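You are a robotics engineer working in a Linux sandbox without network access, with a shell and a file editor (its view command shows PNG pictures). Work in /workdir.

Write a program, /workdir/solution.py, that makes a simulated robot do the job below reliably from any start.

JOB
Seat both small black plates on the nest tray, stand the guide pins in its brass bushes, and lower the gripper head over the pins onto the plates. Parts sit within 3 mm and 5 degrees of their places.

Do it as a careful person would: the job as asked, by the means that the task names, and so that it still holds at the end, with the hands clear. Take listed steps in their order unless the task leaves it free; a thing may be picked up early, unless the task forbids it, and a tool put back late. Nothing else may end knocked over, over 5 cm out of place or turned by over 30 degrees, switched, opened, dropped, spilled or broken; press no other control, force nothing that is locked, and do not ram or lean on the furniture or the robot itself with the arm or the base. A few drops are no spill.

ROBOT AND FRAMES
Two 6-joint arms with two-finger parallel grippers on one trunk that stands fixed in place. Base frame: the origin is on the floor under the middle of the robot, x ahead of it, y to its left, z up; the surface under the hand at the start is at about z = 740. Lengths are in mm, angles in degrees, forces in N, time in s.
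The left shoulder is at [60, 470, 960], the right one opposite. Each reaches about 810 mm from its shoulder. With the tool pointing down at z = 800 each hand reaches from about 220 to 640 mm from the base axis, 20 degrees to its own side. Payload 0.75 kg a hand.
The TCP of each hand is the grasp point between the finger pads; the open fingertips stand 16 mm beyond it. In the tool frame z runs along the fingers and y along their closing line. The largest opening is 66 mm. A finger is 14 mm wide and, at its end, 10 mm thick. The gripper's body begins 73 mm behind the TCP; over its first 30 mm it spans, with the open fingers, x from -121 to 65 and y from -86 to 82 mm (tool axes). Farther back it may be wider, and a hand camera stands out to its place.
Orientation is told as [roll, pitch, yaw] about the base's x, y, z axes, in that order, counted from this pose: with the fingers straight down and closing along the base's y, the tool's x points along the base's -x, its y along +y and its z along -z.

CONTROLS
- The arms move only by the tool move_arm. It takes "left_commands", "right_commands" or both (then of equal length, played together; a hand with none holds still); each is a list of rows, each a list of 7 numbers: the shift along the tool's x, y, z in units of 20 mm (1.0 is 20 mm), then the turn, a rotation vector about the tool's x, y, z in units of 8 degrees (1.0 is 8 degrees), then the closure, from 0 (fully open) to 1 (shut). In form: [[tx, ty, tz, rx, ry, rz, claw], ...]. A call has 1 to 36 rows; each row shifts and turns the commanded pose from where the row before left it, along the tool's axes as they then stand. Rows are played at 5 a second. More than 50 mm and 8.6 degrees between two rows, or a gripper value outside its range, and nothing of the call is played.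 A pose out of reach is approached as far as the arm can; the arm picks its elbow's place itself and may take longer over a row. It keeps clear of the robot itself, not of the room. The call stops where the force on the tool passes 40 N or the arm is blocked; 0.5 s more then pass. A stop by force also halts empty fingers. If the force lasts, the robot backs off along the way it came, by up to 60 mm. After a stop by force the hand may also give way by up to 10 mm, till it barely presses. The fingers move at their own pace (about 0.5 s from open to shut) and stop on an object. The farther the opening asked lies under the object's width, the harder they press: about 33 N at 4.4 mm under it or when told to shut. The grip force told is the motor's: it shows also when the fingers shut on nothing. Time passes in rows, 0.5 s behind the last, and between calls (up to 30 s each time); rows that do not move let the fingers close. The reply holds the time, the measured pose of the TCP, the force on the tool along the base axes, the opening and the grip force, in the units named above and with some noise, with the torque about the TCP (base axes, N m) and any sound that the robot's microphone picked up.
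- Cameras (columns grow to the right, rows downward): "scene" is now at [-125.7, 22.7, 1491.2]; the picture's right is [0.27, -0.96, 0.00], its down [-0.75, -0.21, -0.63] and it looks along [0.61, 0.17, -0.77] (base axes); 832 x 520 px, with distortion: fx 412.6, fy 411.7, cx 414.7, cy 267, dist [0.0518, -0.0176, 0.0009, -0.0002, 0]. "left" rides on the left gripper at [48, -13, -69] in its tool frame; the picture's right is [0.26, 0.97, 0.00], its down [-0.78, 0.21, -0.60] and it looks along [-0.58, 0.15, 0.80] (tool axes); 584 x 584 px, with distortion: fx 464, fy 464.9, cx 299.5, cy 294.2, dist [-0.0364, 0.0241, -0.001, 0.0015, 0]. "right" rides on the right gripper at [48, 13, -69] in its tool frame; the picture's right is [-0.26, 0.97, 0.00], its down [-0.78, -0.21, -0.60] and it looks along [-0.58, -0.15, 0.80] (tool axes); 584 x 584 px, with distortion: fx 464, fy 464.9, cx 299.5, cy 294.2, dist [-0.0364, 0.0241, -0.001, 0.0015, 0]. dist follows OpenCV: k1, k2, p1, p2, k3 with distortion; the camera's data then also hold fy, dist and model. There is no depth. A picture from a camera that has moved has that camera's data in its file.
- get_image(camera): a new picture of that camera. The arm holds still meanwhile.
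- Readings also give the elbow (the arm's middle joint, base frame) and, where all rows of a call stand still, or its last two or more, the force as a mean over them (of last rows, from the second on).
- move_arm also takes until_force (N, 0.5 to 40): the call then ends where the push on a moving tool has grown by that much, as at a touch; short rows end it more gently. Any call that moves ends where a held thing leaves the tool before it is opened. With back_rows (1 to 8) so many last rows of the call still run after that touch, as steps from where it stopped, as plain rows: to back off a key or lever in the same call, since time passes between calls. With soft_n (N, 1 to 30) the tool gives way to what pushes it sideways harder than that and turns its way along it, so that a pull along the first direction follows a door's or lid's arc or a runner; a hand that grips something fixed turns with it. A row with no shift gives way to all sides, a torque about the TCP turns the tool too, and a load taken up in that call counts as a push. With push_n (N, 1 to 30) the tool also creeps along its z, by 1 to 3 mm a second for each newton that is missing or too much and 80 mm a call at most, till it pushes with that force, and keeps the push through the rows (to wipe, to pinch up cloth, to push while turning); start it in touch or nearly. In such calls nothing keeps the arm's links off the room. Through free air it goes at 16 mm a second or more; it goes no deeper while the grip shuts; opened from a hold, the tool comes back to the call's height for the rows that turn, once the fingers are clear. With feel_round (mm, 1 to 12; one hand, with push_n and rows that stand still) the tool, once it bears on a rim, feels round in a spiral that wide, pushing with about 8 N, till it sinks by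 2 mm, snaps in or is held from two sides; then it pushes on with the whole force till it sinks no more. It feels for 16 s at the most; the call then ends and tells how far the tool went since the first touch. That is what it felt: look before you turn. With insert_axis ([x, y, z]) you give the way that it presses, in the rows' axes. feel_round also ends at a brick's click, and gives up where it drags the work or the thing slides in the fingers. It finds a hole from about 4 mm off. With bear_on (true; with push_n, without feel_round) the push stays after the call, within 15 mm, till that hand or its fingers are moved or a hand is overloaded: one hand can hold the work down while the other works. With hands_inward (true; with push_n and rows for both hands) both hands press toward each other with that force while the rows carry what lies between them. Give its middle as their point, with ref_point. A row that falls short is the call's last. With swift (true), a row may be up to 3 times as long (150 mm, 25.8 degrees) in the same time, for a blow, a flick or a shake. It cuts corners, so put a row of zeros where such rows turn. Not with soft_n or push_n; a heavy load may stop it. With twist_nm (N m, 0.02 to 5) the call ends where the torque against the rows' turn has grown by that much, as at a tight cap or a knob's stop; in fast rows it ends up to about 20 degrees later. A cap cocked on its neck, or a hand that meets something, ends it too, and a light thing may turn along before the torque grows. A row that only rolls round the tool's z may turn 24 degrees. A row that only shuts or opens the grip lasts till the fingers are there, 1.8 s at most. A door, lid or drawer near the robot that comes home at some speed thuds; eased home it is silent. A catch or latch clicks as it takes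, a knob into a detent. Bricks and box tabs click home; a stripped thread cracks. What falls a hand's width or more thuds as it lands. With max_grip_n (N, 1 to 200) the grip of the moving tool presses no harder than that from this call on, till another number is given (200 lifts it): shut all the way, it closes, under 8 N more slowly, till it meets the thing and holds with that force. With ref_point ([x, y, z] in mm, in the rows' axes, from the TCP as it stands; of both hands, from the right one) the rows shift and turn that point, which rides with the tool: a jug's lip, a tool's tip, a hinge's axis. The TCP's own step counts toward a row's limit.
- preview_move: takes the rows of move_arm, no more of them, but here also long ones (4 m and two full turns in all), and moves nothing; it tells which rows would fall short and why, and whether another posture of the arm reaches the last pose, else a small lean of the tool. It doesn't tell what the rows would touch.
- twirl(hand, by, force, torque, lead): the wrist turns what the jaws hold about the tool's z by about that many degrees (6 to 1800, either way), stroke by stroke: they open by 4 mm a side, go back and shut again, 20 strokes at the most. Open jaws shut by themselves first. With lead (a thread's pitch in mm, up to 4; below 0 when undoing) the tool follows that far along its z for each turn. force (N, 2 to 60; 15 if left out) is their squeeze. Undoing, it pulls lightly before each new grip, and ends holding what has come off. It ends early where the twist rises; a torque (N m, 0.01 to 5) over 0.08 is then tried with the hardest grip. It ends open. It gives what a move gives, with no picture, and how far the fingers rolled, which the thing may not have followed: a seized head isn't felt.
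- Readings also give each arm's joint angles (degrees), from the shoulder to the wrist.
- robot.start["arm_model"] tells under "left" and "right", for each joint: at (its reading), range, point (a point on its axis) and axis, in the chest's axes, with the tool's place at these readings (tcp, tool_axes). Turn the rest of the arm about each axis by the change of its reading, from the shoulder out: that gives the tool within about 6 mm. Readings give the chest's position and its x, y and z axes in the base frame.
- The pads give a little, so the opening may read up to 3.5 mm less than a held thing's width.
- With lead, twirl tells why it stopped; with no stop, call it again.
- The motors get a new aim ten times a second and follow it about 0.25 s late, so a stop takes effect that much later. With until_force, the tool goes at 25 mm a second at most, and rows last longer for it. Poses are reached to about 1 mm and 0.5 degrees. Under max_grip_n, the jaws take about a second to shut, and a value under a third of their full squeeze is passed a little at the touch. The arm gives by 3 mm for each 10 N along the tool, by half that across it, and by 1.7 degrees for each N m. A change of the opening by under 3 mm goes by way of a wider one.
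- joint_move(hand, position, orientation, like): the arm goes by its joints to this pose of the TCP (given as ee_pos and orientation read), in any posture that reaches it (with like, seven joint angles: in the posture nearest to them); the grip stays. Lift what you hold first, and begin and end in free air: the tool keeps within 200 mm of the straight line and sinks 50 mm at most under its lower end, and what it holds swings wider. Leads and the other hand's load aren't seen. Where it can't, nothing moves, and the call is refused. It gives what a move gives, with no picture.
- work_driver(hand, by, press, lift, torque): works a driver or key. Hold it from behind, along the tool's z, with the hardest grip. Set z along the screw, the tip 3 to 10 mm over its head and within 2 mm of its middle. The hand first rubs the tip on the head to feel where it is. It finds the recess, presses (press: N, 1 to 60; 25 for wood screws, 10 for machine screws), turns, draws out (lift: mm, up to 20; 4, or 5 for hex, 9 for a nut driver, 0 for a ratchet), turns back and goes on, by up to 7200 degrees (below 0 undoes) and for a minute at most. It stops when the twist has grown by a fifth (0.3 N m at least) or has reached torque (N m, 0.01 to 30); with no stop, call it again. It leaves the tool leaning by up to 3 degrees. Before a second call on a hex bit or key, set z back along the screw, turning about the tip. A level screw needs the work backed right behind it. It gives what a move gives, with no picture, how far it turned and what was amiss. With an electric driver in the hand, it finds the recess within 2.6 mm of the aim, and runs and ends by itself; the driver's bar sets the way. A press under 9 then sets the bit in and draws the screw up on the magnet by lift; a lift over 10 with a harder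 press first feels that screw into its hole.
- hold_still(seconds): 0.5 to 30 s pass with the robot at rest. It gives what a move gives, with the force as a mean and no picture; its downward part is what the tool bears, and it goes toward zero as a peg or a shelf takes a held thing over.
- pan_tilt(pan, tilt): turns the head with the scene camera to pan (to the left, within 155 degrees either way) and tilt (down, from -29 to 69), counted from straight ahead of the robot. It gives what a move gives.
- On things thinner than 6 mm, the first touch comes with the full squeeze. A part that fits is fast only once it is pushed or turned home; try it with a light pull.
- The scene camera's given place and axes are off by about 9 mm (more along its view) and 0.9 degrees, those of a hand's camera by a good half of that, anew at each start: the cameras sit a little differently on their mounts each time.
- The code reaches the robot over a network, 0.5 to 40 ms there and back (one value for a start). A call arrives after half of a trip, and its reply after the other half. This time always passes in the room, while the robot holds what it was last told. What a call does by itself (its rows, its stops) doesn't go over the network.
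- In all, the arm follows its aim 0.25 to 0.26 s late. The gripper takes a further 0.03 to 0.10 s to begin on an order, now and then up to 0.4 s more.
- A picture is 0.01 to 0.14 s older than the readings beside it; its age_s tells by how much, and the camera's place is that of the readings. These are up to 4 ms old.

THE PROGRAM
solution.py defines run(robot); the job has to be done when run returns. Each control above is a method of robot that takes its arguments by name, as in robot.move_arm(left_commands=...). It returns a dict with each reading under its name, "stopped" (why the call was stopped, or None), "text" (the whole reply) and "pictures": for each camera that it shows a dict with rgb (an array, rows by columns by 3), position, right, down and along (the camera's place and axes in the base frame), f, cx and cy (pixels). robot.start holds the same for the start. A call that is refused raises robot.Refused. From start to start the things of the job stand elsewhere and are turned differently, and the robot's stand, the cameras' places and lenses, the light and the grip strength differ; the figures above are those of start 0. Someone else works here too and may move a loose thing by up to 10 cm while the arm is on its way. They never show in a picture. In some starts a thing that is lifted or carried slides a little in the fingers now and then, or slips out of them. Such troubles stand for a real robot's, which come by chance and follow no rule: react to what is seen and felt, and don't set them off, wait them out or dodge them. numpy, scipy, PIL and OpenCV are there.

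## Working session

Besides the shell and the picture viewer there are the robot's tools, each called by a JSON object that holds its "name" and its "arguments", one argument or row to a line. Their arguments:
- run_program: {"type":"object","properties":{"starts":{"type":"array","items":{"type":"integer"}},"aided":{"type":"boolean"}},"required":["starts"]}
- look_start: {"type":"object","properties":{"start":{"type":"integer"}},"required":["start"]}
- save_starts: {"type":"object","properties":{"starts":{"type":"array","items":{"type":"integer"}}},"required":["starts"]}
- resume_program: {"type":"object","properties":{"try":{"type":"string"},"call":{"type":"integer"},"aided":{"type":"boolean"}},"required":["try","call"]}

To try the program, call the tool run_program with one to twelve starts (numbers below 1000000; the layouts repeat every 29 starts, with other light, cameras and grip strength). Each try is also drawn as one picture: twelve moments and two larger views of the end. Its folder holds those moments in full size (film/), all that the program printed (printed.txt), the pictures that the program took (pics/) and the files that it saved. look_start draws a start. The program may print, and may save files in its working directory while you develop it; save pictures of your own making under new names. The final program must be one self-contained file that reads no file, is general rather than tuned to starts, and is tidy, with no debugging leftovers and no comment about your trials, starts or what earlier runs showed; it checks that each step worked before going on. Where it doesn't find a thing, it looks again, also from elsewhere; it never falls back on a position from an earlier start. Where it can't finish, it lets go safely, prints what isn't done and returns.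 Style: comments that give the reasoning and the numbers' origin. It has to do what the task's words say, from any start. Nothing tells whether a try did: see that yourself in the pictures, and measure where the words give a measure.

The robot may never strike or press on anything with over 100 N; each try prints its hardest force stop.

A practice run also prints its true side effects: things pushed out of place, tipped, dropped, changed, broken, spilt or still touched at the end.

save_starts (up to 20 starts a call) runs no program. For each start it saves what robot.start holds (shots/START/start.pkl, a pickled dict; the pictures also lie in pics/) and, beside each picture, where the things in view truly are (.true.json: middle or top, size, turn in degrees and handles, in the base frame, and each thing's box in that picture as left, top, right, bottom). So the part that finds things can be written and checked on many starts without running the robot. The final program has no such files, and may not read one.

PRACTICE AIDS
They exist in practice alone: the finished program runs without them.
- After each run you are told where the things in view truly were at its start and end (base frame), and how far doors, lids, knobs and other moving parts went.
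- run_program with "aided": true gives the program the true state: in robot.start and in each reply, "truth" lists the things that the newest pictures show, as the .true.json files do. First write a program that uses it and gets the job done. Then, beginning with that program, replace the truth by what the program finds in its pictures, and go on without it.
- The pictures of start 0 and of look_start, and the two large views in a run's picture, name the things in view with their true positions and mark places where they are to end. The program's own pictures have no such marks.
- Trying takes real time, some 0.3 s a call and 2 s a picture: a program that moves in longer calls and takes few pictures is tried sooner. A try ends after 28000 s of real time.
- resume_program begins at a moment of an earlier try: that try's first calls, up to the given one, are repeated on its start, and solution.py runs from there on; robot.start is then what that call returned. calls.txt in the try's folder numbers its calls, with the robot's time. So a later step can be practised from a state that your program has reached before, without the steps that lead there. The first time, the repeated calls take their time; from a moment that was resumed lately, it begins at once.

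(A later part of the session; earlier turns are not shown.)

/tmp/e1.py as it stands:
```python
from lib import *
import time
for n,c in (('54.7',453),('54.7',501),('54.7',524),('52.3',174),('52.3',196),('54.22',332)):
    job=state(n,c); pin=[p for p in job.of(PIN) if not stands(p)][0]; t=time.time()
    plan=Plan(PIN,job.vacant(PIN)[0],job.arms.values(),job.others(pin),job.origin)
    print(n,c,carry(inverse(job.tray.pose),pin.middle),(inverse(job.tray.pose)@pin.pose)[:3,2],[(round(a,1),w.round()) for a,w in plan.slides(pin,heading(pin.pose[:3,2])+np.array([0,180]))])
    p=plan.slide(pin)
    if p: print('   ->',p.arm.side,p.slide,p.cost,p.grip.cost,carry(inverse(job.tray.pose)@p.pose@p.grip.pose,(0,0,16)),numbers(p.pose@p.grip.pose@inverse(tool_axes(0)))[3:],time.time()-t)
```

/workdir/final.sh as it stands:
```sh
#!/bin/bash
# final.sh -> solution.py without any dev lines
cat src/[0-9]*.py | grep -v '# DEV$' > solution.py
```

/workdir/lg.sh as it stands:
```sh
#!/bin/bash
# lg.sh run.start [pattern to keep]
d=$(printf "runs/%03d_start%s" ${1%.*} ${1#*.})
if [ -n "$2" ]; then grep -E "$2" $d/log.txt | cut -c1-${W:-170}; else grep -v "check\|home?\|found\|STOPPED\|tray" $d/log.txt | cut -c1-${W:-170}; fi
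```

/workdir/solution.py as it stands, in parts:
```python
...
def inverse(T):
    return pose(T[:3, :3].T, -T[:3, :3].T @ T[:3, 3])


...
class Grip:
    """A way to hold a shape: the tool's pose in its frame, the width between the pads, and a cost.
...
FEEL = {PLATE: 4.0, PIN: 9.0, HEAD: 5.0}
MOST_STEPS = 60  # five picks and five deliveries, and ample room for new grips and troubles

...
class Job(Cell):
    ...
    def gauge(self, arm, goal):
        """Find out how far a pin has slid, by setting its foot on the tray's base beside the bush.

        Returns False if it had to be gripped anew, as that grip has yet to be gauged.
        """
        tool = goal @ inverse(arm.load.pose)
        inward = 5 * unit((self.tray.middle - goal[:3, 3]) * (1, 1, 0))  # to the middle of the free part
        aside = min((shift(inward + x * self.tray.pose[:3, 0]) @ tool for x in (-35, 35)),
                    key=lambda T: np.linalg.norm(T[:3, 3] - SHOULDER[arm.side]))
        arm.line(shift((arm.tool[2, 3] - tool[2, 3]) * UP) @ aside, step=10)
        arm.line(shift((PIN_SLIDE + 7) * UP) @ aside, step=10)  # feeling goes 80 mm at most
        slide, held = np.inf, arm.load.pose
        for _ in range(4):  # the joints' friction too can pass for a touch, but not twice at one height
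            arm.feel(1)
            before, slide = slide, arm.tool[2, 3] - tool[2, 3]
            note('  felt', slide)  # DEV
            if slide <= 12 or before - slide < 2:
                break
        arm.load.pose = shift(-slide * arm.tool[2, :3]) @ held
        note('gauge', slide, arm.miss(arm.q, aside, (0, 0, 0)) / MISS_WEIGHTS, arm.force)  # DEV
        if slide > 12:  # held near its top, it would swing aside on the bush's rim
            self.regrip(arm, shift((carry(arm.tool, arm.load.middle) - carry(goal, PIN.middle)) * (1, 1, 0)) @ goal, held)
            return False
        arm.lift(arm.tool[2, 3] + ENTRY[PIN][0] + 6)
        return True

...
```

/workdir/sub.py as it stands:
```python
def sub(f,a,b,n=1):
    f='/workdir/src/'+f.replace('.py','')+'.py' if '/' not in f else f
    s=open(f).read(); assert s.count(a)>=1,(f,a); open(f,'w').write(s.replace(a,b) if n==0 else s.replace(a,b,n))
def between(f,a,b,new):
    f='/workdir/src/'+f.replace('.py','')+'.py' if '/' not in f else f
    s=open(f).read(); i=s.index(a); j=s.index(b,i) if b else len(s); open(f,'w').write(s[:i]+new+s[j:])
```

```bash
cd /workdir && cp /tmp/final_v1.py solution.py; for s in 7 14 16 25; do echo == $s; W=160 ./lg.sh 56.$s 'DROP|SLIDE|slid|PLAN pin|MISHAP|found pin [0-9]|hover pin|after|TRAY MOVED|STOPPED.*force' | sed -n '/DROP/,/PLAN head/p' | grep -v "inf None" | head -26; done
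```

```text
== 7
[189] DROP [344.6 105.9 801.4]
[192] MISHAP dropped
[206]   found pin 0.92 [304.2 109.  759.5] [-10.8 -89.4   4.9] ([308.0, 107.0, 760.0], 86.0, 90)
[206] PLAN pin 1 0.00 ('right', 12, 0, 28)
[211] hover pin 0.86 0 moved [ 0.4  0.8 -0. ] ([364.0, -118.0, 792.0], -86.0, 0)
[217] hover pin 0.77 0 moved [ 0.   0.6 -0.3] ([364.0, -118.0, 792.0], -86.0, 0)
[245] after 0.73 79 [ 0.6  0.4 -0.4] tilt 0.68 True ([315.0, -44.0, 801.0], -90.0, 0)
[245] SLIDE ('left', array([69.8, -4.6,  0. ]))
[252] hover pin 0.91 30 moved [ 1.1 -0.3 -0. ] ([308.0, 107.0, 760.0], 86.0, 90)
[255] slid [69.9 -8.9 -9.5] [-4.9  3.4 10.6]
[268]   found pin 0.91 [369.1 103.1 758.4] [  3.1 105.6  -4.1] ([377.0, 100.0, 759.0], 36.0, 73)
[377] PLAN pin 0 8.24 ('left', 12, 16, 20)
[383] hover pin 0.92 28 moved [-1.3  0.1  0. ] ([377.0, 100.0, 759.0], 36.0, 73)
[408] after 0.85 68 [-0.2 -0.8  0.4] tilt 0.52 True ([315.0, 124.0, 801.0], 47.0, 0)
[454] after 0.78 195 [ 4.1 -0.1  0.2] tilt 0.48 False ([416.0, 168.0, 785.0], 120.0, 0)
[492] STOPPED row 4 (left hand): the force on the tool changed by as much as w
[493] STOPPED row 2 (left hand): the force on the tool changed by as much as w
[508] after 0.88 158 [-0.3 -0.7 -0.2] tilt 0.18 True ([315.0, 39.0, 821.0], 90.0, 0)
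== 14
[206] DROP [276.2 180.  802.3]
[209] MISHAP dropped
[221]   found pin 0.96 [322.9 180.4 759.5] [-6.3 89.8 -1.6] ([329.0, 175.0, 760.0], -90.0, 90)
[221] SLIDE ('left', array([-44.9,  -2.3,   0. ]))
[226] hover pin 0.90 30 moved [-1.4  0.1  0. ] ([329.0, 175.0, 760.0], -90.0, 90)
[229] slid [-38.8  -7.1  -0.2] [ 3.6 -2.3  9.6]
[242]   found pin 0.95 [276.6 178.8 759.5] [-2.1 90.   2.1] ([288.0, 173.0, 760.0], -88.0, 90)
[242] SLIDE ('left', array([69.9,  3.2,  0. ]))
[247] hover pin 0.69 28 moved [ 0.2 -3.   0. ] ([288.0, 173.0, 760.0], -88.0, 90)
[250] STOPPED row 9 (left hand): the force on the tool passed its limit at 40 
[250] slid [ 2.7 -0.7 -1.3] [ 0.6 -4.9  5.4]
[262] TRAY MOVED 2.37 -1.66 1.29
[262]   found pin 0.94 [284.7 177.8 759.5] [-3.1 90.   3.1] ([292.0, 172.0, 760.0], -87.0, 90)
[271]   found pin 0.95 [283.9 176.7 759.5] [-3.2 90.   3.2] ([292.0, 172.0, 760.0], -87.0, 90)
[271] MISHAP no hand can bring the pin to its place
[284] SLIDE ('left', array([69.8,  5. ,  0. ]))
[289] hover pin 0.73 28 moved [-2.3 -2.2  0. ] ([292.0, 172.0, 760.0], -87.0, 90)
[294] slid [61.1  0.8 -8.2] [-6.5 -0.1  8.3]
[307]   found pin 0.91 [339.5 183.1 759.5] [-15.7  88.6   0.1] ([347.0, 177.0, 760.0], -83.0, 90)
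[307] SLIDE ('left', array([24.6,  4.4,  0. ]))
[312] hover pin 0.90 30 moved [-1.7  0.4 -0. ] ([347.0, 177.0, 760.0], -83.0, 90)
[315] slid [26.4  1.9 -8.5] [-3.8  3.3  7.5]
[328]   found pin 0.93 [365.  183.7 759.5] [-3.1 90.   3.8] ([372.0, 177.0, 760.0], -88.0, 90)
[328] PLAN pin 0 9.21 ('left', 12, 33, 18)
[334] hover pin 0.78 26 moved [4.1 1.1 1.7] ([372.0, 177.0, 760.0], -88.0, 90)
[360] after 0.68 79 [-0.7  0.  -0.5] tilt 0.39 True ([320.0, 154.0, 801.0], 159.0, 0)
== 16
[366] DROP [402.7  23.8 801.6]
[369] MISHAP dropped
[381] TRAY MOVED -1.32 1.38 -0.13
[381]   found pin 0.91 [385.9 -33.6 746. ] [-7.6 89.7 -0.2] ([381.0, -33.0, 746.0], 95.0, 90)
[381] PLAN pin 0 25.49 ('right', 12, 22, 15.0)
[386] hover pin 0.86 18 moved [ 1.7 -1.2  0. ] ([381.0, -33.0, 746.0], 95.0, 90)
[409] after 0.83 30 [2.7 6.5 0. ] tilt 1.20 False ([340.0, -130.0, 746.0], 60.0, 90)
[409] PLAN pin 0 4.57 ('right', 12, 40, 28)
[415] hover pin 0.53 30 moved [ 7.7 -3.1  0. ] ([340.0, -130.0, 746.0], 60.0, 90)
[443] after 0.71 30 [-0.2  0.5  0. ] tilt 0.19 True ([363.0, 8.0, 801.0], -60.0, 0)
[479] after 0.80 159 [-0.3  0.3 -0.3] tilt 0.15 True ([363.0, 92.0, 821.0], 90.0, 0)
== 25
[204] DROP [275.3 206.9 801.7]
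[207] MISHAP dropped
[219]   found pin 0.92 [321.9 211.  759.5] [-8.1 89.6  0.2] ([324.0, 208.0, 760.0], 95.0, 90)
[219] PLAN pin 0 0.00 ('left', 12, 1, 28)
[224] hover pin 0.85 0 moved [0.1 0.3 0.3] ([317.0, -11.0, 792.0], -86.0, 0)
[230] hover pin 0.79 0 moved [-0.1 -0.  -0.6] ([317.0, -11.0, 792.0], -86.0, 0)
[250] after 0.68 82 [ 0.8  0.1 -0.9] tilt 0.52 True ([315.0, 224.0, 801.0], 99.0, 0)
[250] SLIDE ('left', array([44.8,  4.2,  0. ]))
[255] hover pin 0.87 18 moved [-0.7 -1.4 -0. ] ([324.0, 208.0, 760.0], 96.0, 90)
[260] slid [43.8  4.  -7.8] [-2.5  1.3  6.2]
[273]   found pin 0.92 [360.4 213.9 759.5] [-13.8  88.9  -1.9] ([367.0, 211.0, 760.0], 96.0, 90)
[273] PLAN pin 0 6.84 ('left', 12, 31, 20)
[278] hover pin 0.89 28 moved [ 0.7 -0.4  0. ] ([367.0, 211.0, 760.0], 96.0, 90)
[302] after 0.76 67 [-0.9 -0.5  0.5] tilt 0.35 True ([315.0, 56.0, 801.0], -48.0, 0)
[309] MISHAP the head is no longer where it was
[403] after 0.89 189 [-0.4  1.8 -0.7] tilt 0.85 True ([314.0, 142.0, 821.0], 90.0, 0)
```

```bash
cd /workdir && ./final.sh && awk 'length>124{print FILENAME": "FNR": "length}' solution.py; grep -n -i "note(\|keep(\|snap(\|truth\|DEV\|open(\"\|pickle" solution.py; python -m pyflakes solution.py 2>&1 | head; wc -l solution.py; diff /tmp/final_v1.py solution.py
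```

```text
solution.py: 631: 125
solution.py: 1483: 125
solution.py: 1486: 125
python3.13: No module named pyflakes
2198 solution.py
278c278
< PIN_SLIDE = 44.0  # so much of it stands out behind the pads, so it can slide as far and still be held
---
> PIN_SLIDE = 60.0  # so much of it lies behind the fingertips, so it can slide as far and still be held
570a571
> SHADE = 260.0  # up to this x a pin mirrors the robot's deck instead, and is black
589c590
<     """For several poses of a pin, how much each spot in sight outshines both its flanks (0 to 1), and what it counts."""
---
>     """For several poses of a pin, how much each spot in sight stands out from both flanks (0 to 1), and what it counts."""
601a603,605
>     if not standing:
>         black = colours[:, 2].max(-1).min(0) / colours[:, 0].max((0, -1))
>         ratio = np.where(spots[..., 0] < SHADE, np.maximum(ratio, black), ratio)
605a610,618
> def speckle(view, middle, axis, others):
>     """By how many grey levels a lying pin's gleam flickers along it: a list of one number, or empty if it is hidden."""
>     spots = middle + np.outer(np.arange(-40, 41, 1.5), axis)
>     seen = view.in_sight(spots, inverse(view.camera), others)[1] & (spots[:, 0] > SHADE - 10)
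>     across = unit(np.cross(axis, spots - view.camera[:3, 3]))
>     grey = view.colours(view.project(spots + np.multiply.outer(np.linspace(-3, 3, 5), across))).mean(-1)[:, seen]
>     return [np.median(np.abs(np.diff(grey, 2)).max(0))] if seen.sum() > 10 else []
> 
> 
618c631,634
<     return Thing(PIN, T, scores[i], len(counts) * (4 if stands(pin) else 2))
---
>     # A mirror flickers by about 10 grey levels. A rib or a mat's border may gleam as much but is even, and print is harsher.
>     flicker = [] if stands(pin) else sum((speckle(view, middles[i], axes[i], others) for view in views), [])
>     trust = np.interp(np.median(flicker), (2.5, 4.5, 20, 35), (0.4, 1, 1, 0.4)) if flicker else 1
>     return Thing(PIN, T, trust * scores[i], len(counts) * (4 if stands(pin) else 2))
622c638
<     """Poses of a pin, standing or lying, at which the views agree on something small and white."""
---
>     """Poses of a pin, standing or lying, at which the views agree on something narrow and white, or black."""
624c640,641
<     places = np.moveaxis(np.mgrid[low[0]:high[0]:cell, low[1]:high[1]:cell, :1], 0, -1)[:, :, 0]
---
>     front = low[0] + 35  # the area reaches past the bench's edge, whose dark gap would pass for a pin
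>     places = np.moveaxis(np.mgrid[front:high[0]:cell, low[1]:high[1]:cell, :1], 0, -1)[:, :, 0]
627c644
<     total, seen = 0, 1.5
---
>     total, seen, disc = 0, 1.5, cv2.getStructuringElement(cv2.MORPH_ELLIPSE, (25, 25))  # wider than a pin shows
629,631c646,648
<         white = view.smooth.min(2) + 10
<         ratio = white / cv2.morphologyEx(white, cv2.MORPH_OPEN, cv2.getStructuringElement(cv2.MORPH_ELLIPSE, (25, 25)))
<         shine = cv2.GaussianBlur(np.tanh(2 * np.log(ratio)), (0, 0), 2.5) * view.clear
---
>         white, black = view.smooth.min(2) + 10, 1 / (view.smooth.max(2) + 10)
>         ratios = np.dstack([kind / cv2.morphologyEx(kind, cv2.MORPH_OPEN, disc) for kind in (white, black)])
>         shine = cv2.GaussianBlur(np.tanh(2 * np.log(ratios)), (0, 0), 2.5) * view.clear[..., None]
633,635c650,654
<         total, seen = total + shine[pixels[..., 1], pixels[..., 0]], seen + view.clear[pixels[..., 1], pixels[..., 0]]
<     shine, yaws = np.sqrt(total / seen), np.radians(np.arange(0, 180, 5))
<     streaks = [sum(count * np.roll(shine[1:].max(0), np.round(along * about_z(yaw)[:2, 0] / cell).astype(int), (0, 1))
---
>         u, v = np.moveaxis(pixels, -1, 0)
>         total, seen = total + shine[v, u], seen + view.clear[v, u, None]
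>     (shine, dark), yaws = np.moveaxis(np.sqrt(total / seen), -1, 0), np.radians(np.arange(0, 180, 5))
>     lying = np.maximum(shine, dark * (places[..., 0] < SHADE))[1:].max(0)
>     streaks = [sum(count * np.roll(lying, np.round(along * about_z(yaw)[:2, 0] / cell).astype(int), (0, 1))
638c657
<         for _ in range(8):
---
>         for _ in range(8 if standing else 10):
1443a1463,1464
>         if self.shape is PIN:  # it rolls aside from what it brushes, so only the line that it lies on counts
>             points = carry(thing.pose, np.outer(np.linspace(0, PIN_LENGTH, 24), UP)) - 6 * UP
1444a1466
>         front = min(self.origin[0] - 95, points[:, 0].min())  # the bench's edge
1449c1471
<                 if (ground > borne).any():
---
>                 if (ground > borne).any() or points[:, 0].min() + way[0] < front:
1460,1461c1482,1484
<         for arm, along, spin, lean in itertools.product(self.arms, (0, -20, 20), range(0, 360, 45), (0, 20, 36)):
<             spot = thing.middle + along * axis
---
>         # Off the middle line, a fingertip gets at a pin that lies between a plate and a bush.
>         for along, aside, spin, lean in itertools.product((0, -20, 20, -32, 32), (0, -4, 4), range(0, 360, 45), (0, 20, 36)):
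>             spot = thing.middle + along * axis + aside * np.cross(UP, axis)
1463,1464c1486,1487
<             grip = Grip(self.shape, inverse(thing.pose) @ tool, 0, abs(along) / 10 + (lean / 25) ** 2, True)
<             presses.append(stance(arm, grip, thing.pose, self.relief))
---
>             grip = Grip(self.shape, inverse(thing.pose) @ tool, 0, abs(along) / 10 + abs(aside) / 2 + (lean / 25) ** 2, True)
>             presses += [stance(arm, grip, thing.pose, self.relief) for arm in self.arms]
1665a1689,1692
>     def doubt(self, thing):
>         self.things.remove(thing)
>         self.doubted.append(thing)
> 
1759c1786
< SPARE = {PLATE: 12.0, PIN: PIN_SLIDE - 3, HEAD: 22.0}
---
> SPARE = {PLATE: 12.0, PIN: PIN_SLIDE, HEAD: 22.0}
1864a1892,1893
>         if 0.2 < seen.score < 0.6 and astray(seen, self.others(thing)):  # the hand shades the gleam in places
>             return Thing(PIN, T, seen.score)
1866,1867c1895
<             self.things.remove(thing)
<             self.doubted.append(thing)
---
>             self.doubt(thing)
1891c1919,1920
<             if not astray(seen, self.others(thing)):  # whose gleam the fingers shade
---
>             unseen = astray(seen, self.others(thing))  # the fingers shade such a pin's gleam
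>             if not unseen:
1896a1926,1927
>                 if unseen:
>                     self.doubt(thing)
1977c2008
<         for _ in range(3):
---
>         for _ in range(5 if shape is PIN else 3):
1982,1984c2013,2014
<             if shape is PIN and stance.final:
<                 self.gauge(arm, goal)
<             if self.lower(arm, goal, heights, stance.final):
---
>             ready = self.gauge(arm, goal) if shape is PIN and stance.final else True
>             if ready and self.lower(arm, goal, heights, stance.final):
1996c2026,2029
<         """Find out how far a pin has slid, by setting its foot on the tray's base beside the bush."""
---
>         """Find out how far a pin has slid, by setting its foot on the tray's base beside the bush.
> 
>         Returns False if it had to be gripped anew, as that grip has yet to be gauged.
>         """
2002,2003c2035,2041
<         arm.feel(1)
<         slide, held = arm.tool[2, 3] - tool[2, 3], arm.load.pose
---
>         arm.line(shift((PIN_SLIDE + 7) * UP) @ aside, step=10)  # feeling goes 80 mm at most
>         slide, held = np.inf, arm.load.pose
>         for _ in range(4):  # the joints' friction too can pass for a touch, but not twice at one height
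>             arm.feel(1)
>             before, slide = slide, arm.tool[2, 3] - tool[2, 3]
>             if slide <= 12 or before - slide < 2:
>                 break
2006a2045
>             return False
2007a2047
>         return True
```

```bash
cd /workdir && cat > /tmp/e.py <<'EOF'
from sub import sub
sub('17_gleam','# A mirror flickers by about 10 grey levels. A rib or a mat\'s border may gleam as much but is even, and print is harsher.',
 '# A mirror flickers by about 10 grey levels. A rib or a mat\'s border gleams evenly, and print is harsher.')
sub('35_plan','''        for along, aside, spin, lean in itertools.product((0, -20, 20, -32, 32), (0, -4, 4), range(0, 360, 45), (0, 20, 36)):
''','''        places = itertools.product((0, -20, 20, -32, 32), (0, -4, 4))
        for (along, aside), spin, lean in itertools.product(places, range(0, 360, 45), (0, 20, 36)):
''')
sub('35_plan','''            grip = Grip(self.shape, inverse(thing.pose) @ tool, 0, abs(along) / 10 + abs(aside) / 2 + (lean / 25) ** 2, True)
''','''            cost = abs(along) / 10 + abs(aside) / 2 + (lean / 25) ** 2
            grip = Grip(self.shape, inverse(thing.pose) @ tool, 0, cost, True)
''')
sub('50_job','''            if slide <= 12 or before - slide < 2:''','''            if slide <= FIRM_SLIDE or before - slide < 2:''')
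sub('50_job','''        if slide > 12:  # held near its top, it would swing aside on the bush's rim
''','''        if slide > FIRM_SLIDE:
''')
sub('50_job','''MOST_STEPS = 60''','''FIRM_SLIDE = 12.0  # a pin that has slid farther is held so near its top that it would swing aside on the bush's rim
MOST_STEPS = 60''')
EOF
PYTHONPATH=.:$PYTHONPATH python /tmp/e.py; PYTHONPATH=.:$PYTHONPATH python /tmp/e1.py | grep -- '->'; ./final.sh; awk 'length>124{print FILENAME": "FNR": "length}' solution.py; python -c "import solution" && cp solution.py /tmp/final_v2.py && md5sum solution.py
```

```text
   -> left [69.96  2.23  0.  ] 0.5 5.2 [23.11 67.01 25.48] [  0.    -0.   -88.18] 3.3613944053649902
   -> left [69.94  2.93  0.  ] 0.5 5.2 [20.34 67.48 25.34] [  0.    0.  -87.6] 4.014724969863892
   -> left [69.96  2.5   0.  ] 0.5 5.2 [20.14 67.25 25.37] [ -0.     0.   -87.96] 4.065075159072876
   -> left [69.98  1.47  0.  ] 0.0 3.8400000000000003 [27.39 70.7  27.87] [ 15.9  -15.57  90.19] 3.9884848594665527
   -> left [70.   0.2  0. ] 0.5 3.8400000000000003 [27.06 67.14 27.92] [ 15.72 -15.68  89.16] 3.729053258895874
   -> left [24.98 -0.98  0.  ] 0.5 2.64 [ 28.72 -71.09  28.03] [-16.09 -15.47 -91.22] 3.680528163909912
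22e7c0cefb7aaec89293ff960bc10deb  solution.py
```

{"name": "run_program", "arguments": {
  "starts": [2001,2002,2003,2004,2005,2006]
}}

```text
start 2001: the program ran to its end; ended at 665 s after 268 calls; force stops 0; side effects: none; picture: runs/057_start2001/film.png
truly, at the start (base frame, mm): small black plate middle [563.0, 62.0, 744.0], turned -99.0 degrees; guide pin middle [277.0, 21.0, 792.0], turned -91.0 degrees; small black plate middle [345.0, -114.0, 752.0], turned -159.0 degrees; guide pin middle [327.0, 20.0, 792.0], turned -91.0 degrees; gripper head middle [567.0, 254.0, 793.0], turned 59.0 degrees; nest tray middle [315.0, 190.0, 757.0], turned -90.0 degrees; parking stand middle [556.0, 193.0, 761.0], turned -90.0 degrees; ribbed rest middle [455.0, 65.0, 748.0], turned -90.0 degrees; red plug middle [392.0, 401.0, 746.0], turned -90.0 degrees; pin block middle [302.0, 21.0, 752.0], turned -91.0 degrees; blue plug middle [324.0, 401.0, 746.0], turned -90.0 degrees; case middle [301.0, -176.0, 748.0], turned -106.0 degrees; yellow plug middle [256.0, 401.0, 746.0], turned -90.0 degrees; case middle [440.0, -155.0, 748.0], turned -92.0 degrees; red plug middle [426.0, 491.0, 746.0], turned -90.0 degrees; blue plug middle [358.0, 491.0, 746.0], turned -90.0 degrees
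truly, at the end (base frame, mm): small black plate middle [315.0, 158.0, 772.0], turned 90.0 degrees; guide pin middle [315.0, 274.0, 801.0], turned -103.0 degrees; small black plate middle [315.0, 222.0, 772.0], turned 90.0 degrees; guide pin middle [315.0, 106.0, 801.0], turned -91.0 degrees; gripper head middle [314.0, 191.0, 821.0], turned -90.0 degrees; blue plug middle [358.0, 491.0, 746.0], turned -90.0 degrees; yellow plug middle [290.0, 491.0, 746.0], turned -90.0 degrees; brown mailer middle [353.0, -465.0, 741.0], turned -90.0 degrees; brown mailer right front ear middle [280.0, -565.0, 741.0], turned to -0.0 degrees (shut 90.0, open 0.0); brown mailer right outer wall middle [353.0, -578.0, 741.0], turned to -0.0 degrees (shut 90.0, open 0.0); brown mailer front wall middle [279.0, -465.0, 741.0], turned to 0.0 degrees (shut 90.0, open 0.0); brown mailer right wall top middle [353.0, -610.0, 741.0], turned to -0.0 degrees (shut 90.0, open 0.0); red plug middle [426.0, 491.0, 746.0], turned -90.0 degrees; brown mailer right back ear middle [426.0, -565.0, 741.0], turned to 0.0 degrees (shut 90.0, open 0.0); brown mailer back wall middle [428.0, -465.0, 741.0], turned to -0.0 degrees (shut 90.0, open 0.0); blue plug middle [324.0, 401.0, 746.0], turned -90.0 degrees
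truly, parts that move: brown mailer right outer wall turns from 90 (shut) to 0 (open) degrees: -0 at the start, -0 to -0 on the way, -0 at the end; brown mailer right front ear turns from 90 (shut) to 0 (open) degrees: -0 at the start, -0 to -0 on the way, -0 at the end; brown mailer front wall turns from 90 (shut) to 0 (open) degrees: 0 at the start, 0 to 0 on the way, 0 at the end; brown mailer right wall top turns from 90 (shut) to 0 (open) degrees: -0 at the start, -0 to -0 on the way, -0 at the end; brown mailer right back ear turns from 90 (shut) to 0 (open) degrees: 0 at the start, 0 to 0 on the way, 0 at the end; brown mailer back wall turns from 90 (shut) to 0 (open) degrees: -0 at the start, -0 to -0 on the way, -0 at the end; brown mailer right inner wall turns from 90 (shut) to 0 (open) degrees: -0 at the start, -0 to -0 on the way, -0 at the end; brown mailer left front ear turns from 90 (shut) to 0 (open) degrees: -0 at the start, -0 to -0 on the way, -0 at the end
The plates are seated, the pins stand in the bushes, and the head rests on the plates.

start 2002: the program ran to its end; ended at 637 s after 266 calls; force stops 0; side effects: none; picture: runs/057_start2002/film.png
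truly, at the start (base frame, mm): small black plate middle [440.0, 177.0, 744.0], turned -21.0 degrees; guide pin middle [285.0, -30.0, 792.0], turned -71.0 degrees; small black plate middle [499.0, -63.0, 758.0], turned -162.0 degrees; guide pin middle [333.0, -14.0, 792.0], turned -71.0 degrees; gripper head middle [615.0, 158.0, 793.0], turned -90.0 degrees; pin block middle [309.0, -22.0, 752.0], turned -71.0 degrees; nest tray middle [315.0, 140.0, 757.0], turned -90.0 degrees; case middle [320.0, -205.0, 748.0], turned -87.0 degrees; blue plug middle [324.0, 351.0, 746.0], turned -90.0 degrees; red plug middle [392.0, 351.0, 746.0], turned -90.0 degrees; ribbed rest middle [467.0, -36.0, 748.0], turned -80.0 degrees; yellow plug middle [256.0, 351.0, 746.0], turned -90.0 degrees; case middle [440.0, -205.0, 748.0], turned -92.0 degrees; blue plug middle [358.0, 441.0, 746.0], turned -90.0 degrees; yellow plug middle [290.0, 441.0, 746.0], turned -90.0 degrees; red plug middle [426.0, 441.0, 746.0], turned -90.0 degrees
truly, at the end (base frame, mm): small black plate middle [315.0, 172.0, 772.0], turned 90.0 degrees; guide pin middle [315.0, 56.0, 801.0], turned 90.0 degrees; small black plate middle [315.0, 108.0, 772.0], turned 90.0 degrees; guide pin middle [315.0, 224.0, 801.0], turned 90.0 degrees; gripper head middle [315.0, 141.0, 821.0], turned 90.0 degrees; brown mailer middle [353.0, -515.0, 741.0], turned -90.0 degrees; brown mailer front wall middle [279.0, -515.0, 741.0], turned to 0.0 degrees (shut 90.0, open 0.0); blue plug middle [358.0, 441.0, 746.0], turned -90.0 degrees; yellow plug middle [290.0, 441.0, 746.0], turned -90.0 degrees; brown mailer back wall middle [428.0, -515.0, 741.0], turned to -0.0 degrees (shut 90.0, open 0.0); brown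 mailer right front ear middle [280.0, -615.0, 741.0], turned to -0.0 degrees (shut 90.0, open 0.0); brown mailer right outer wall middle [353.0, -628.0, 741.0], turned to -0.0 degrees (shut 90.0, open 0.0); brown mailer left front ear middle [280.0, -415.0, 741.0], turned to -0.0 degrees (shut 90.0, open 0.0); brown mailer left outer wall middle [353.0, -402.0, 741.0], turned to -0.0 degrees (shut 90.0, open 0.0); red plug middle [426.0, 441.0, 746.0], turned -90.0 degrees; brown mailer right back ear middle [426.0, -615.0, 741.0], turned to 0.0 degrees (shut 90.0, open 0.0)
truly, parts that move: brown mailer front wall turns from 90 (shut) to 0 (open) degrees: 0 at the start, 0 to 0 on the way, 0 at the end; brown mailer back wall turns from 90 (shut) to 0 (open) degrees: -0 at the start, -0 to -0 on the way, -0 at the end; brown mailer right front ear turns from 90 (shut) to 0 (open) degrees: -0 at the start, -0 to -0 on the way, -0 at the end; brown mailer right outer wall turns from 90 (shut) to 0 (open) degrees: -0 at the start, -0 to -0 on the way, -0 at the end; brown mailer left front ear turns from 90 (shut) to 0 (open) degrees: -0 at the start, -0 to -0 on the way, -0 at the end; brown mailer left outer wall turns from 90 (shut) to 0 (open) degrees: -0 at the start, -0 to -0 on the way, -0 at the end; brown mailer right back ear turns from 90 (shut) to 0 (open) degrees: 0 at the start, 0 to 0 on the way, 0 at the end; brown mailer right wall top turns from 90 (shut) to 0 (open) degrees: -0 at the start, -0 to -0 on the way, -0 at the end
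The plates are seated, the pins stand in the bushes, and the head rests on the plates.

start 2003: the program ran to its end; ended at 741 s after 324 calls; force stops 0; side effects: none; picture: runs/057_start2003/film.png
truly, at the start (base frame, mm): small black plate middle [528.0, 161.0, 760.0], turned -101.0 degrees; guide pin middle [356.0, 92.0, 792.0], turned -86.0 degrees; small black plate middle [518.0, -18.0, 744.0], turned -61.0 degrees; guide pin middle [406.0, 95.0, 792.0], turned -86.0 degrees; gripper head middle [592.0, 287.0, 789.0], turned -17.0 degrees; nest tray middle [365.0, 240.0, 757.0], turned -90.0 degrees; pin block middle [381.0, 94.0, 752.0], turned -86.0 degrees; parking stand middle [542.0, 297.0, 761.0], turned -99.0 degrees; yellow plug middle [306.0, 452.0, 746.0], turned -90.0 degrees; blue plug middle [374.0, 452.0, 746.0], turned -90.0 degrees; ribbed rest middle [521.0, 121.0, 748.0], turned -101.0 degrees; case middle [514.0, -121.0, 748.0], turned -51.0 degrees; brown mailer left inner wall middle [403.0, -239.0, 741.0], turned to -0.0 degrees (shut 90.0, open 0.0); red plug middle [442.0, 452.0, 746.0], turned -90.0 degrees; brown mailer left wall top middle [403.0, -270.0, 741.0], turned to -0.0 degrees (shut 90.0, open 0.0); brown mailer left front ear middle [330.0, -315.0, 741.0], turned to -0.0 degrees (shut 90.0, open 0.0)
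truly, at the end (base frame, mm): small black plate middle [365.0, 272.0, 772.0], turned -90.0 degrees; guide pin middle [365.0, 324.0, 801.0], turned -90.0 degrees; small black plate middle [365.0, 208.0, 772.0], turned 90.0 degrees; guide pin middle [365.0, 156.0, 801.0], turned -91.0 degrees; gripper head middle [366.0, 239.0, 821.0], turned 90.0 degrees; yellow plug middle [340.0, 542.0, 746.0], turned -90.0 degrees; brown mailer right front ear middle [330.0, -514.0, 741.0], turned to -0.0 degrees (shut 90.0, open 0.0); yellow plug middle [306.0, 452.0, 746.0], turned -90.0 degrees; brown mailer right outer wall middle [403.0, -527.0, 741.0], turned to -0.0 degrees (shut 90.0, open 0.0); blue plug middle [374.0, 452.0, 746.0], turned -90.0 degrees; blue plug middle [408.0, 542.0, 746.0], turned -90.0 degrees; brown mailer right wall top middle [403.0, -560.0, 741.0], turned to -0.0 degrees (shut 90.0, open 0.0); brown mailer front wall middle [329.0, -415.0, 741.0], turned to 0.0 degrees (shut 90.0, open 0.0); brown mailer right inner wall middle [403.0, -591.0, 741.0], turned to -0.0 degrees (shut 90.0, open 0.0); brown mailer middle [403.0, -415.0, 741.0], turned -90.0 degrees; red plug middle [442.0, 452.0, 746.0], turned -90.0 degrees
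truly, parts that move: brown mailer left inner wall turns from 90 (shut) to 0 (open) degrees: -0 at the start, -0 to -0 on the way, -0 at the end; brown mailer left wall top turns from 90 (shut) to 0 (open) degrees: -0 at the start, -0 to -0 on the way, -0 at the end; brown mailer left front ear turns from 90 (shut) to 0 (open) degrees: -0 at the start, -0 to -0 on the way, -0 at the end; brown mailer front wall turns from 90 (shut) to 0 (open) degrees: 0 at the start, 0 to 0 on the way, 0 at the end; brown mailer back wall turns from 90 (shut) to 0 (open) degrees: -0 at the start, -0 to -0 on the way, -0 at the end; brown mailer right lid wing turns from 90 (shut) to 0 (open) degrees: 0 at the start, 0 to 0 on the way, 0 at the end; brown mailer right front ear turns from 90 (shut) to 0 (open) degrees: -0 at the start, -0 to -0 on the way, -0 at the end; brown mailer right outer wall turns from 90 (shut) to 0 (open) degrees: -0 at the start, -0 to -0 on the way, -0 at the end
Trouble: the plate is no longer where it was.
The plates are seated, the pins stand in the bushes, and the head rests on the plates.

start 2004: the program ran to its end; ended at 665 s after 272 calls; force stops 0; side effects: none; picture: runs/057_start2004/film.png
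truly, at the start (base frame, mm): small black plate middle [510.0, 149.0, 752.0], turned -179.0 degrees; guide pin middle [337.0, 27.0, 792.0], turned -79.0 degrees; small black plate middle [504.0, -91.0, 752.0], turned -113.0 degrees; guide pin middle [386.0, 37.0, 792.0], turned -79.0 degrees; gripper head middle [606.0, 98.0, 793.0], turned -78.0 degrees; pin block middle [362.0, 32.0, 752.0], turned -79.0 degrees; case middle [484.0, -197.0, 748.0], turned -55.0 degrees; ribbed rest middle [499.0, 54.0, 748.0], turned -88.0 degrees; nest tray middle [365.0, 190.0, 757.0], turned -90.0 degrees; brown mailer left inner wall middle [403.0, -289.0, 741.0], turned to -0.0 degrees (shut 90.0, open 0.0); case middle [586.0, -134.0, 748.0], turned -60.0 degrees; brown mailer left wall top middle [403.0, -320.0, 741.0], turned to -0.0 degrees (shut 90.0, open 0.0); brown mailer left outer wall middle [403.0, -352.0, 741.0], turned to -0.0 degrees (shut 90.0, open 0.0); brown mailer left front ear middle [330.0, -365.0, 741.0], turned to -0.0 degrees (shut 90.0, open 0.0); yellow plug middle [306.0, 401.0, 746.0], turned -90.0 degrees; blue plug middle [374.0, 401.0, 746.0], turned -90.0 degrees
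truly, at the end (base frame, mm): small black plate middle [365.0, 158.0, 772.0], turned 90.0 degrees; guide pin middle [365.0, 106.0, 801.0], turned 91.0 degrees; small black plate middle [365.0, 222.0, 772.0], turned 90.0 degrees; guide pin middle [366.0, 274.0, 801.0], turned 89.0 degrees; gripper head middle [365.0, 190.0, 821.0], turned 89.0 degrees; yellow plug middle [340.0, 491.0, 746.0], turned -90.0 degrees; brown mailer right front ear middle [330.0, -565.0, 741.0], turned to -0.0 degrees (shut 90.0, open 0.0); brown mailer front wall middle [329.0, -465.0, 741.0], turned to 0.0 degrees (shut 90.0, open 0.0); blue plug middle [408.0, 491.0, 746.0], turned -90.0 degrees; brown mailer middle [403.0, -465.0, 741.0], turned -90.0 degrees; brown mailer right outer wall middle [403.0, -578.0, 741.0], turned to -0.0 degrees (shut 90.0, open 0.0); yellow plug middle [306.0, 401.0, 746.0], turned -90.0 degrees; brown mailer right wall top middle [403.0, -610.0, 741.0], turned to -0.0 degrees (shut 90.0, open 0.0); blue plug middle [374.0, 401.0, 746.0], turned -90.0 degrees; brown mailer right inner wall middle [403.0, -641.0, 741.0], turned to -0.0 degrees (shut 90.0, open 0.0); red plug middle [476.0, 491.0, 746.0], turned -90.0 degrees
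truly, parts that move: brown mailer left inner wall turns from 90 (shut) to 0 (open) degrees: -0 at the start, -0 to -0 on the way, -0 at the end; brown mailer left wall top turns from 90 (shut) to 0 (open) degrees: -0 at the start, -0 to -0 on the way, -0 at the end; brown mailer left outer wall turns from 90 (shut) to 0 (open) degrees: -0 at the start, -0 to -0 on the way, -0 at the end; brown mailer left front ear turns from 90 (shut) to 0 (open) degrees: -0 at the start, -0 to -0 on the way, -0 at the end; brown mailer right front ear turns from 90 (shut) to 0 (open) degrees: -0 at the start, -0 to -0 on the way, -0 at the end; brown mailer front wall turns from 90 (shut) to 0 (open) degrees: 0 at the start, 0 to 0 on the way, 0 at the end; brown mailer right outer wall turns from 90 (shut) to 0 (open) degrees: -0 at the start, -0 to -0 on the way, -0 at the end; brown mailer right wall top turns from 90 (shut) to 0 (open) degrees: -0 at the start, -0 to -0 on the way, -0 at the end
The plates are seated, the pins stand in the bushes, and the head rests on the plates.

start 2005: the program ran to its end; ended at 650 s after 260 calls; force stops 0; side effects: none; picture: runs/057_start2005/film.png
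truly, at the start (base frame, mm): small black plate middle [453.0, 194.0, 744.0], turned 52.0 degrees; guide pin middle [313.0, -84.0, 792.0], turned -80.0 degrees; small black plate middle [568.0, 7.0, 744.0], turned -106.0 degrees; guide pin middle [363.0, -75.0, 792.0], turned -80.0 degrees; gripper head middle [628.0, 161.0, 785.0], turned 85.0 degrees; nest tray middle [315.0, 140.0, 757.0], turned -90.0 degrees; red plug middle [392.0, 352.0, 746.0], turned -90.0 degrees; parking stand middle [555.0, 145.0, 761.0], turned -90.0 degrees; pin block middle [338.0, -80.0, 752.0], turned -80.0 degrees; blue plug middle [324.0, 352.0, 746.0], turned -90.0 degrees; ribbed rest middle [455.0, 15.0, 748.0], turned -90.0 degrees; yellow plug middle [256.0, 352.0, 746.0], turned -90.0 degrees; case middle [320.0, -205.0, 748.0], turned -87.0 degrees; blue plug middle [358.0, 442.0, 746.0], turned -90.0 degrees; red plug middle [426.0, 442.0, 746.0], turned -90.0 degrees; yellow plug middle [290.0, 442.0, 746.0], turned -90.0 degrees
truly, at the end (base frame, mm): small black plate middle [315.0, 108.0, 772.0], turned 90.0 degrees; guide pin middle [315.0, 224.0, 801.0], turned 15.0 degrees; small black plate middle [315.0, 172.0, 772.0], turned 90.0 degrees; guide pin middle [315.0, 56.0, 801.0], turned 91.0 degrees; gripper head middle [316.0, 141.0, 821.0], turned -90.0 degrees; brown mailer middle [353.0, -515.0, 741.0], turned -90.0 degrees; brown mailer front wall middle [279.0, -515.0, 741.0], turned to 0.0 degrees (shut 90.0, open 0.0); blue plug middle [358.0, 442.0, 746.0], turned -90.0 degrees; yellow plug middle [290.0, 442.0, 746.0], turned -90.0 degrees; brown mailer right front ear middle [280.0, -614.0, 741.0], turned to -0.0 degrees (shut 90.0, open 0.0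); brown mailer back wall middle [428.0, -515.0, 741.0], turned to -0.0 degrees (shut 90.0, open 0.0); brown mailer right outer wall middle [353.0, -627.0, 741.0], turned to -0.0 degrees (shut 90.0, open 0.0); red plug middle [426.0, 442.0, 746.0], turned -90.0 degrees; brown mailer left front ear middle [280.0, -415.0, 741.0], turned to -0.0 degrees (shut 90.0, open 0.0); brown mailer left outer wall middle [353.0, -402.0, 741.0], turned to -0.0 degrees (shut 90.0, open 0.0); brown mailer right back ear middle [426.0, -614.0, 741.0], turned to 0.0 degrees (shut 90.0, open 0.0)
truly, parts that move: brown mailer front wall turns from 90 (shut) to 0 (open) degrees: 0 at the start, 0 to 0 on the way, 0 at the end; brown mailer back wall turns from 90 (shut) to 0 (open) degrees: -0 at the start, -0 to -0 on the way, -0 at the end; brown mailer right front ear turns from 90 (shut) to 0 (open) degrees: -0 at the start, -0 to -0 on the way, -0 at the end; brown mailer right outer wall turns from 90 (shut) to 0 (open) degrees: -0 at the start, -0 to -0 on the way, -0 at the end; brown mailer left front ear turns from 90 (shut) to 0 (open) degrees: -0 at the start, -0 to -0 on the way, -0 at the end; brown mailer left outer wall turns from 90 (shut) to 0 (open) degrees: -0 at the start, -0 to -0 on the way, -0 at the end; brown mailer right back ear turns from 90 (shut) to 0 (open) degrees: 0 at the start, 0 to 0 on the way, 0 at the end; brown mailer left back ear turns from 90 (shut) to 0 (open) degrees: 0 at the start, 0 to 0 on the way, 0 at the end
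The plates are seated, the pins stand in the bushes, and the head rests on the plates.

start 2006: the program ran to its end; ended at 729 s after 323 calls; force stops 0; side effects: none; picture: runs/057_start2006/film.png
truly, at the start (base frame, mm): small black plate middle [467.0, 227.0, 746.0], turned 69.0 degrees; guide pin middle [287.0, 65.0, 792.0], turned -98.0 degrees; small black plate middle [430.0, -1.0, 744.0], turned -84.0 degrees; guide pin middle [337.0, 57.0, 792.0], turned -98.0 degrees; gripper head middle [663.0, 203.0, 789.0], turned 113.0 degrees; pin block middle [312.0, 61.0, 752.0], turned -98.0 degrees; case middle [320.0, -105.0, 748.0], turned -87.0 degrees; case middle [440.0, -105.0, 748.0], turned -92.0 degrees; ribbed rest middle [469.0, 118.0, 748.0], turned -93.0 degrees; nest tray middle [315.0, 240.0, 757.0], turned -90.0 degrees; red plug middle [392.0, 452.0, 746.0], turned -90.0 degrees; brown mailer left inner wall middle [353.0, -239.0, 741.0], turned to -0.0 degrees (shut 90.0, open 0.0); blue plug middle [324.0, 452.0, 746.0], turned -90.0 degrees; brown mailer left wall top middle [353.0, -270.0, 741.0], turned to -0.0 degrees (shut 90.0, open 0.0); yellow plug middle [256.0, 452.0, 746.0], turned -90.0 degrees; red plug middle [426.0, 542.0, 746.0], turned -90.0 degrees
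truly, at the end (base frame, mm): small black plate middle [315.0, 272.0, 772.0], turned 90.0 degrees; guide pin middle [315.0, 157.0, 801.0], turned 100.0 degrees; small black plate middle [315.0, 208.0, 772.0], turned 90.0 degrees; guide pin middle [315.0, 325.0, 801.0], turned 89.0 degrees; gripper head middle [315.0, 241.0, 821.0], turned -90.0 degrees; blue plug middle [358.0, 542.0, 746.0], turned -90.0 degrees; yellow plug middle [290.0, 542.0, 746.0], turned -90.0 degrees; brown mailer right outer wall middle [353.0, -527.0, 741.0], turned to -0.0 degrees (shut 90.0, open 0.0); blue plug middle [324.0, 452.0, 746.0], turned -90.0 degrees; brown mailer right wall top middle [353.0, -560.0, 741.0], turned to -0.0 degrees (shut 90.0, open 0.0); brown mailer right front ear middle [280.0, -514.0, 741.0], turned to -0.0 degrees (shut 90.0, open 0.0); red plug middle [392.0, 452.0, 746.0], turned -90.0 degrees; yellow plug middle [256.0, 452.0, 746.0], turned -90.0 degrees; brown mailer right inner wall middle [353.0, -591.0, 741.0], turned to -0.0 degrees (shut 90.0, open 0.0); red plug middle [426.0, 542.0, 746.0], turned -90.0 degrees; brown mailer right back ear middle [426.0, -514.0, 741.0], turned to 0.0 degrees (shut 90.0, open 0.0)
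truly, parts that move: brown mailer left inner wall turns from 90 (shut) to 0 (open) degrees: -0 at the start, -0 to -0 on the way, -0 at the end; brown mailer left wall top turns from 90 (shut) to 0 (open) degrees: -0 at the start, -0 to -0 on the way, -0 at the end; brown mailer right outer wall turns from 90 (shut) to 0 (open) degrees: -0 at the start, -0 to -0 on the way, -0 at the end; brown mailer right wall top turns from 90 (shut) to 0 (open) degrees: -0 at the start, -0 to -0 on the way, -0 at the end; brown mailer right front ear turns from 90 (shut) to 0 (open) degrees: -0 at the start, -0 to -0 on the way, -0 at the end; brown mailer right inner wall turns from 90 (shut) to 0 (open) degrees: -0 at the start, -0 to -0 on the way, -0 at the end; brown mailer right back ear turns from 90 (shut) to 0 (open) degrees: 0 at the start, 0 to 0 on the way, 0 at the end; brown mailer front wall turns from 90 (shut) to 0 (open) degrees: 0 at the start, 0 to 0 on the way, 0 at the end
Trouble: the plate slipped out of the fingers.
The plates are seated, the pins stand in the bushes, and the head rests on the plates.
```

```bash
cd /workdir && md5sum solution.py /tmp/final_v2.py && wc -l solution.py
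```

```text
22e7c0cefb7aaec89293ff960bc10deb  solution.py
22e7c0cefb7aaec89293ff960bc10deb  /tmp/final_v2.py
2201 solution.py
```

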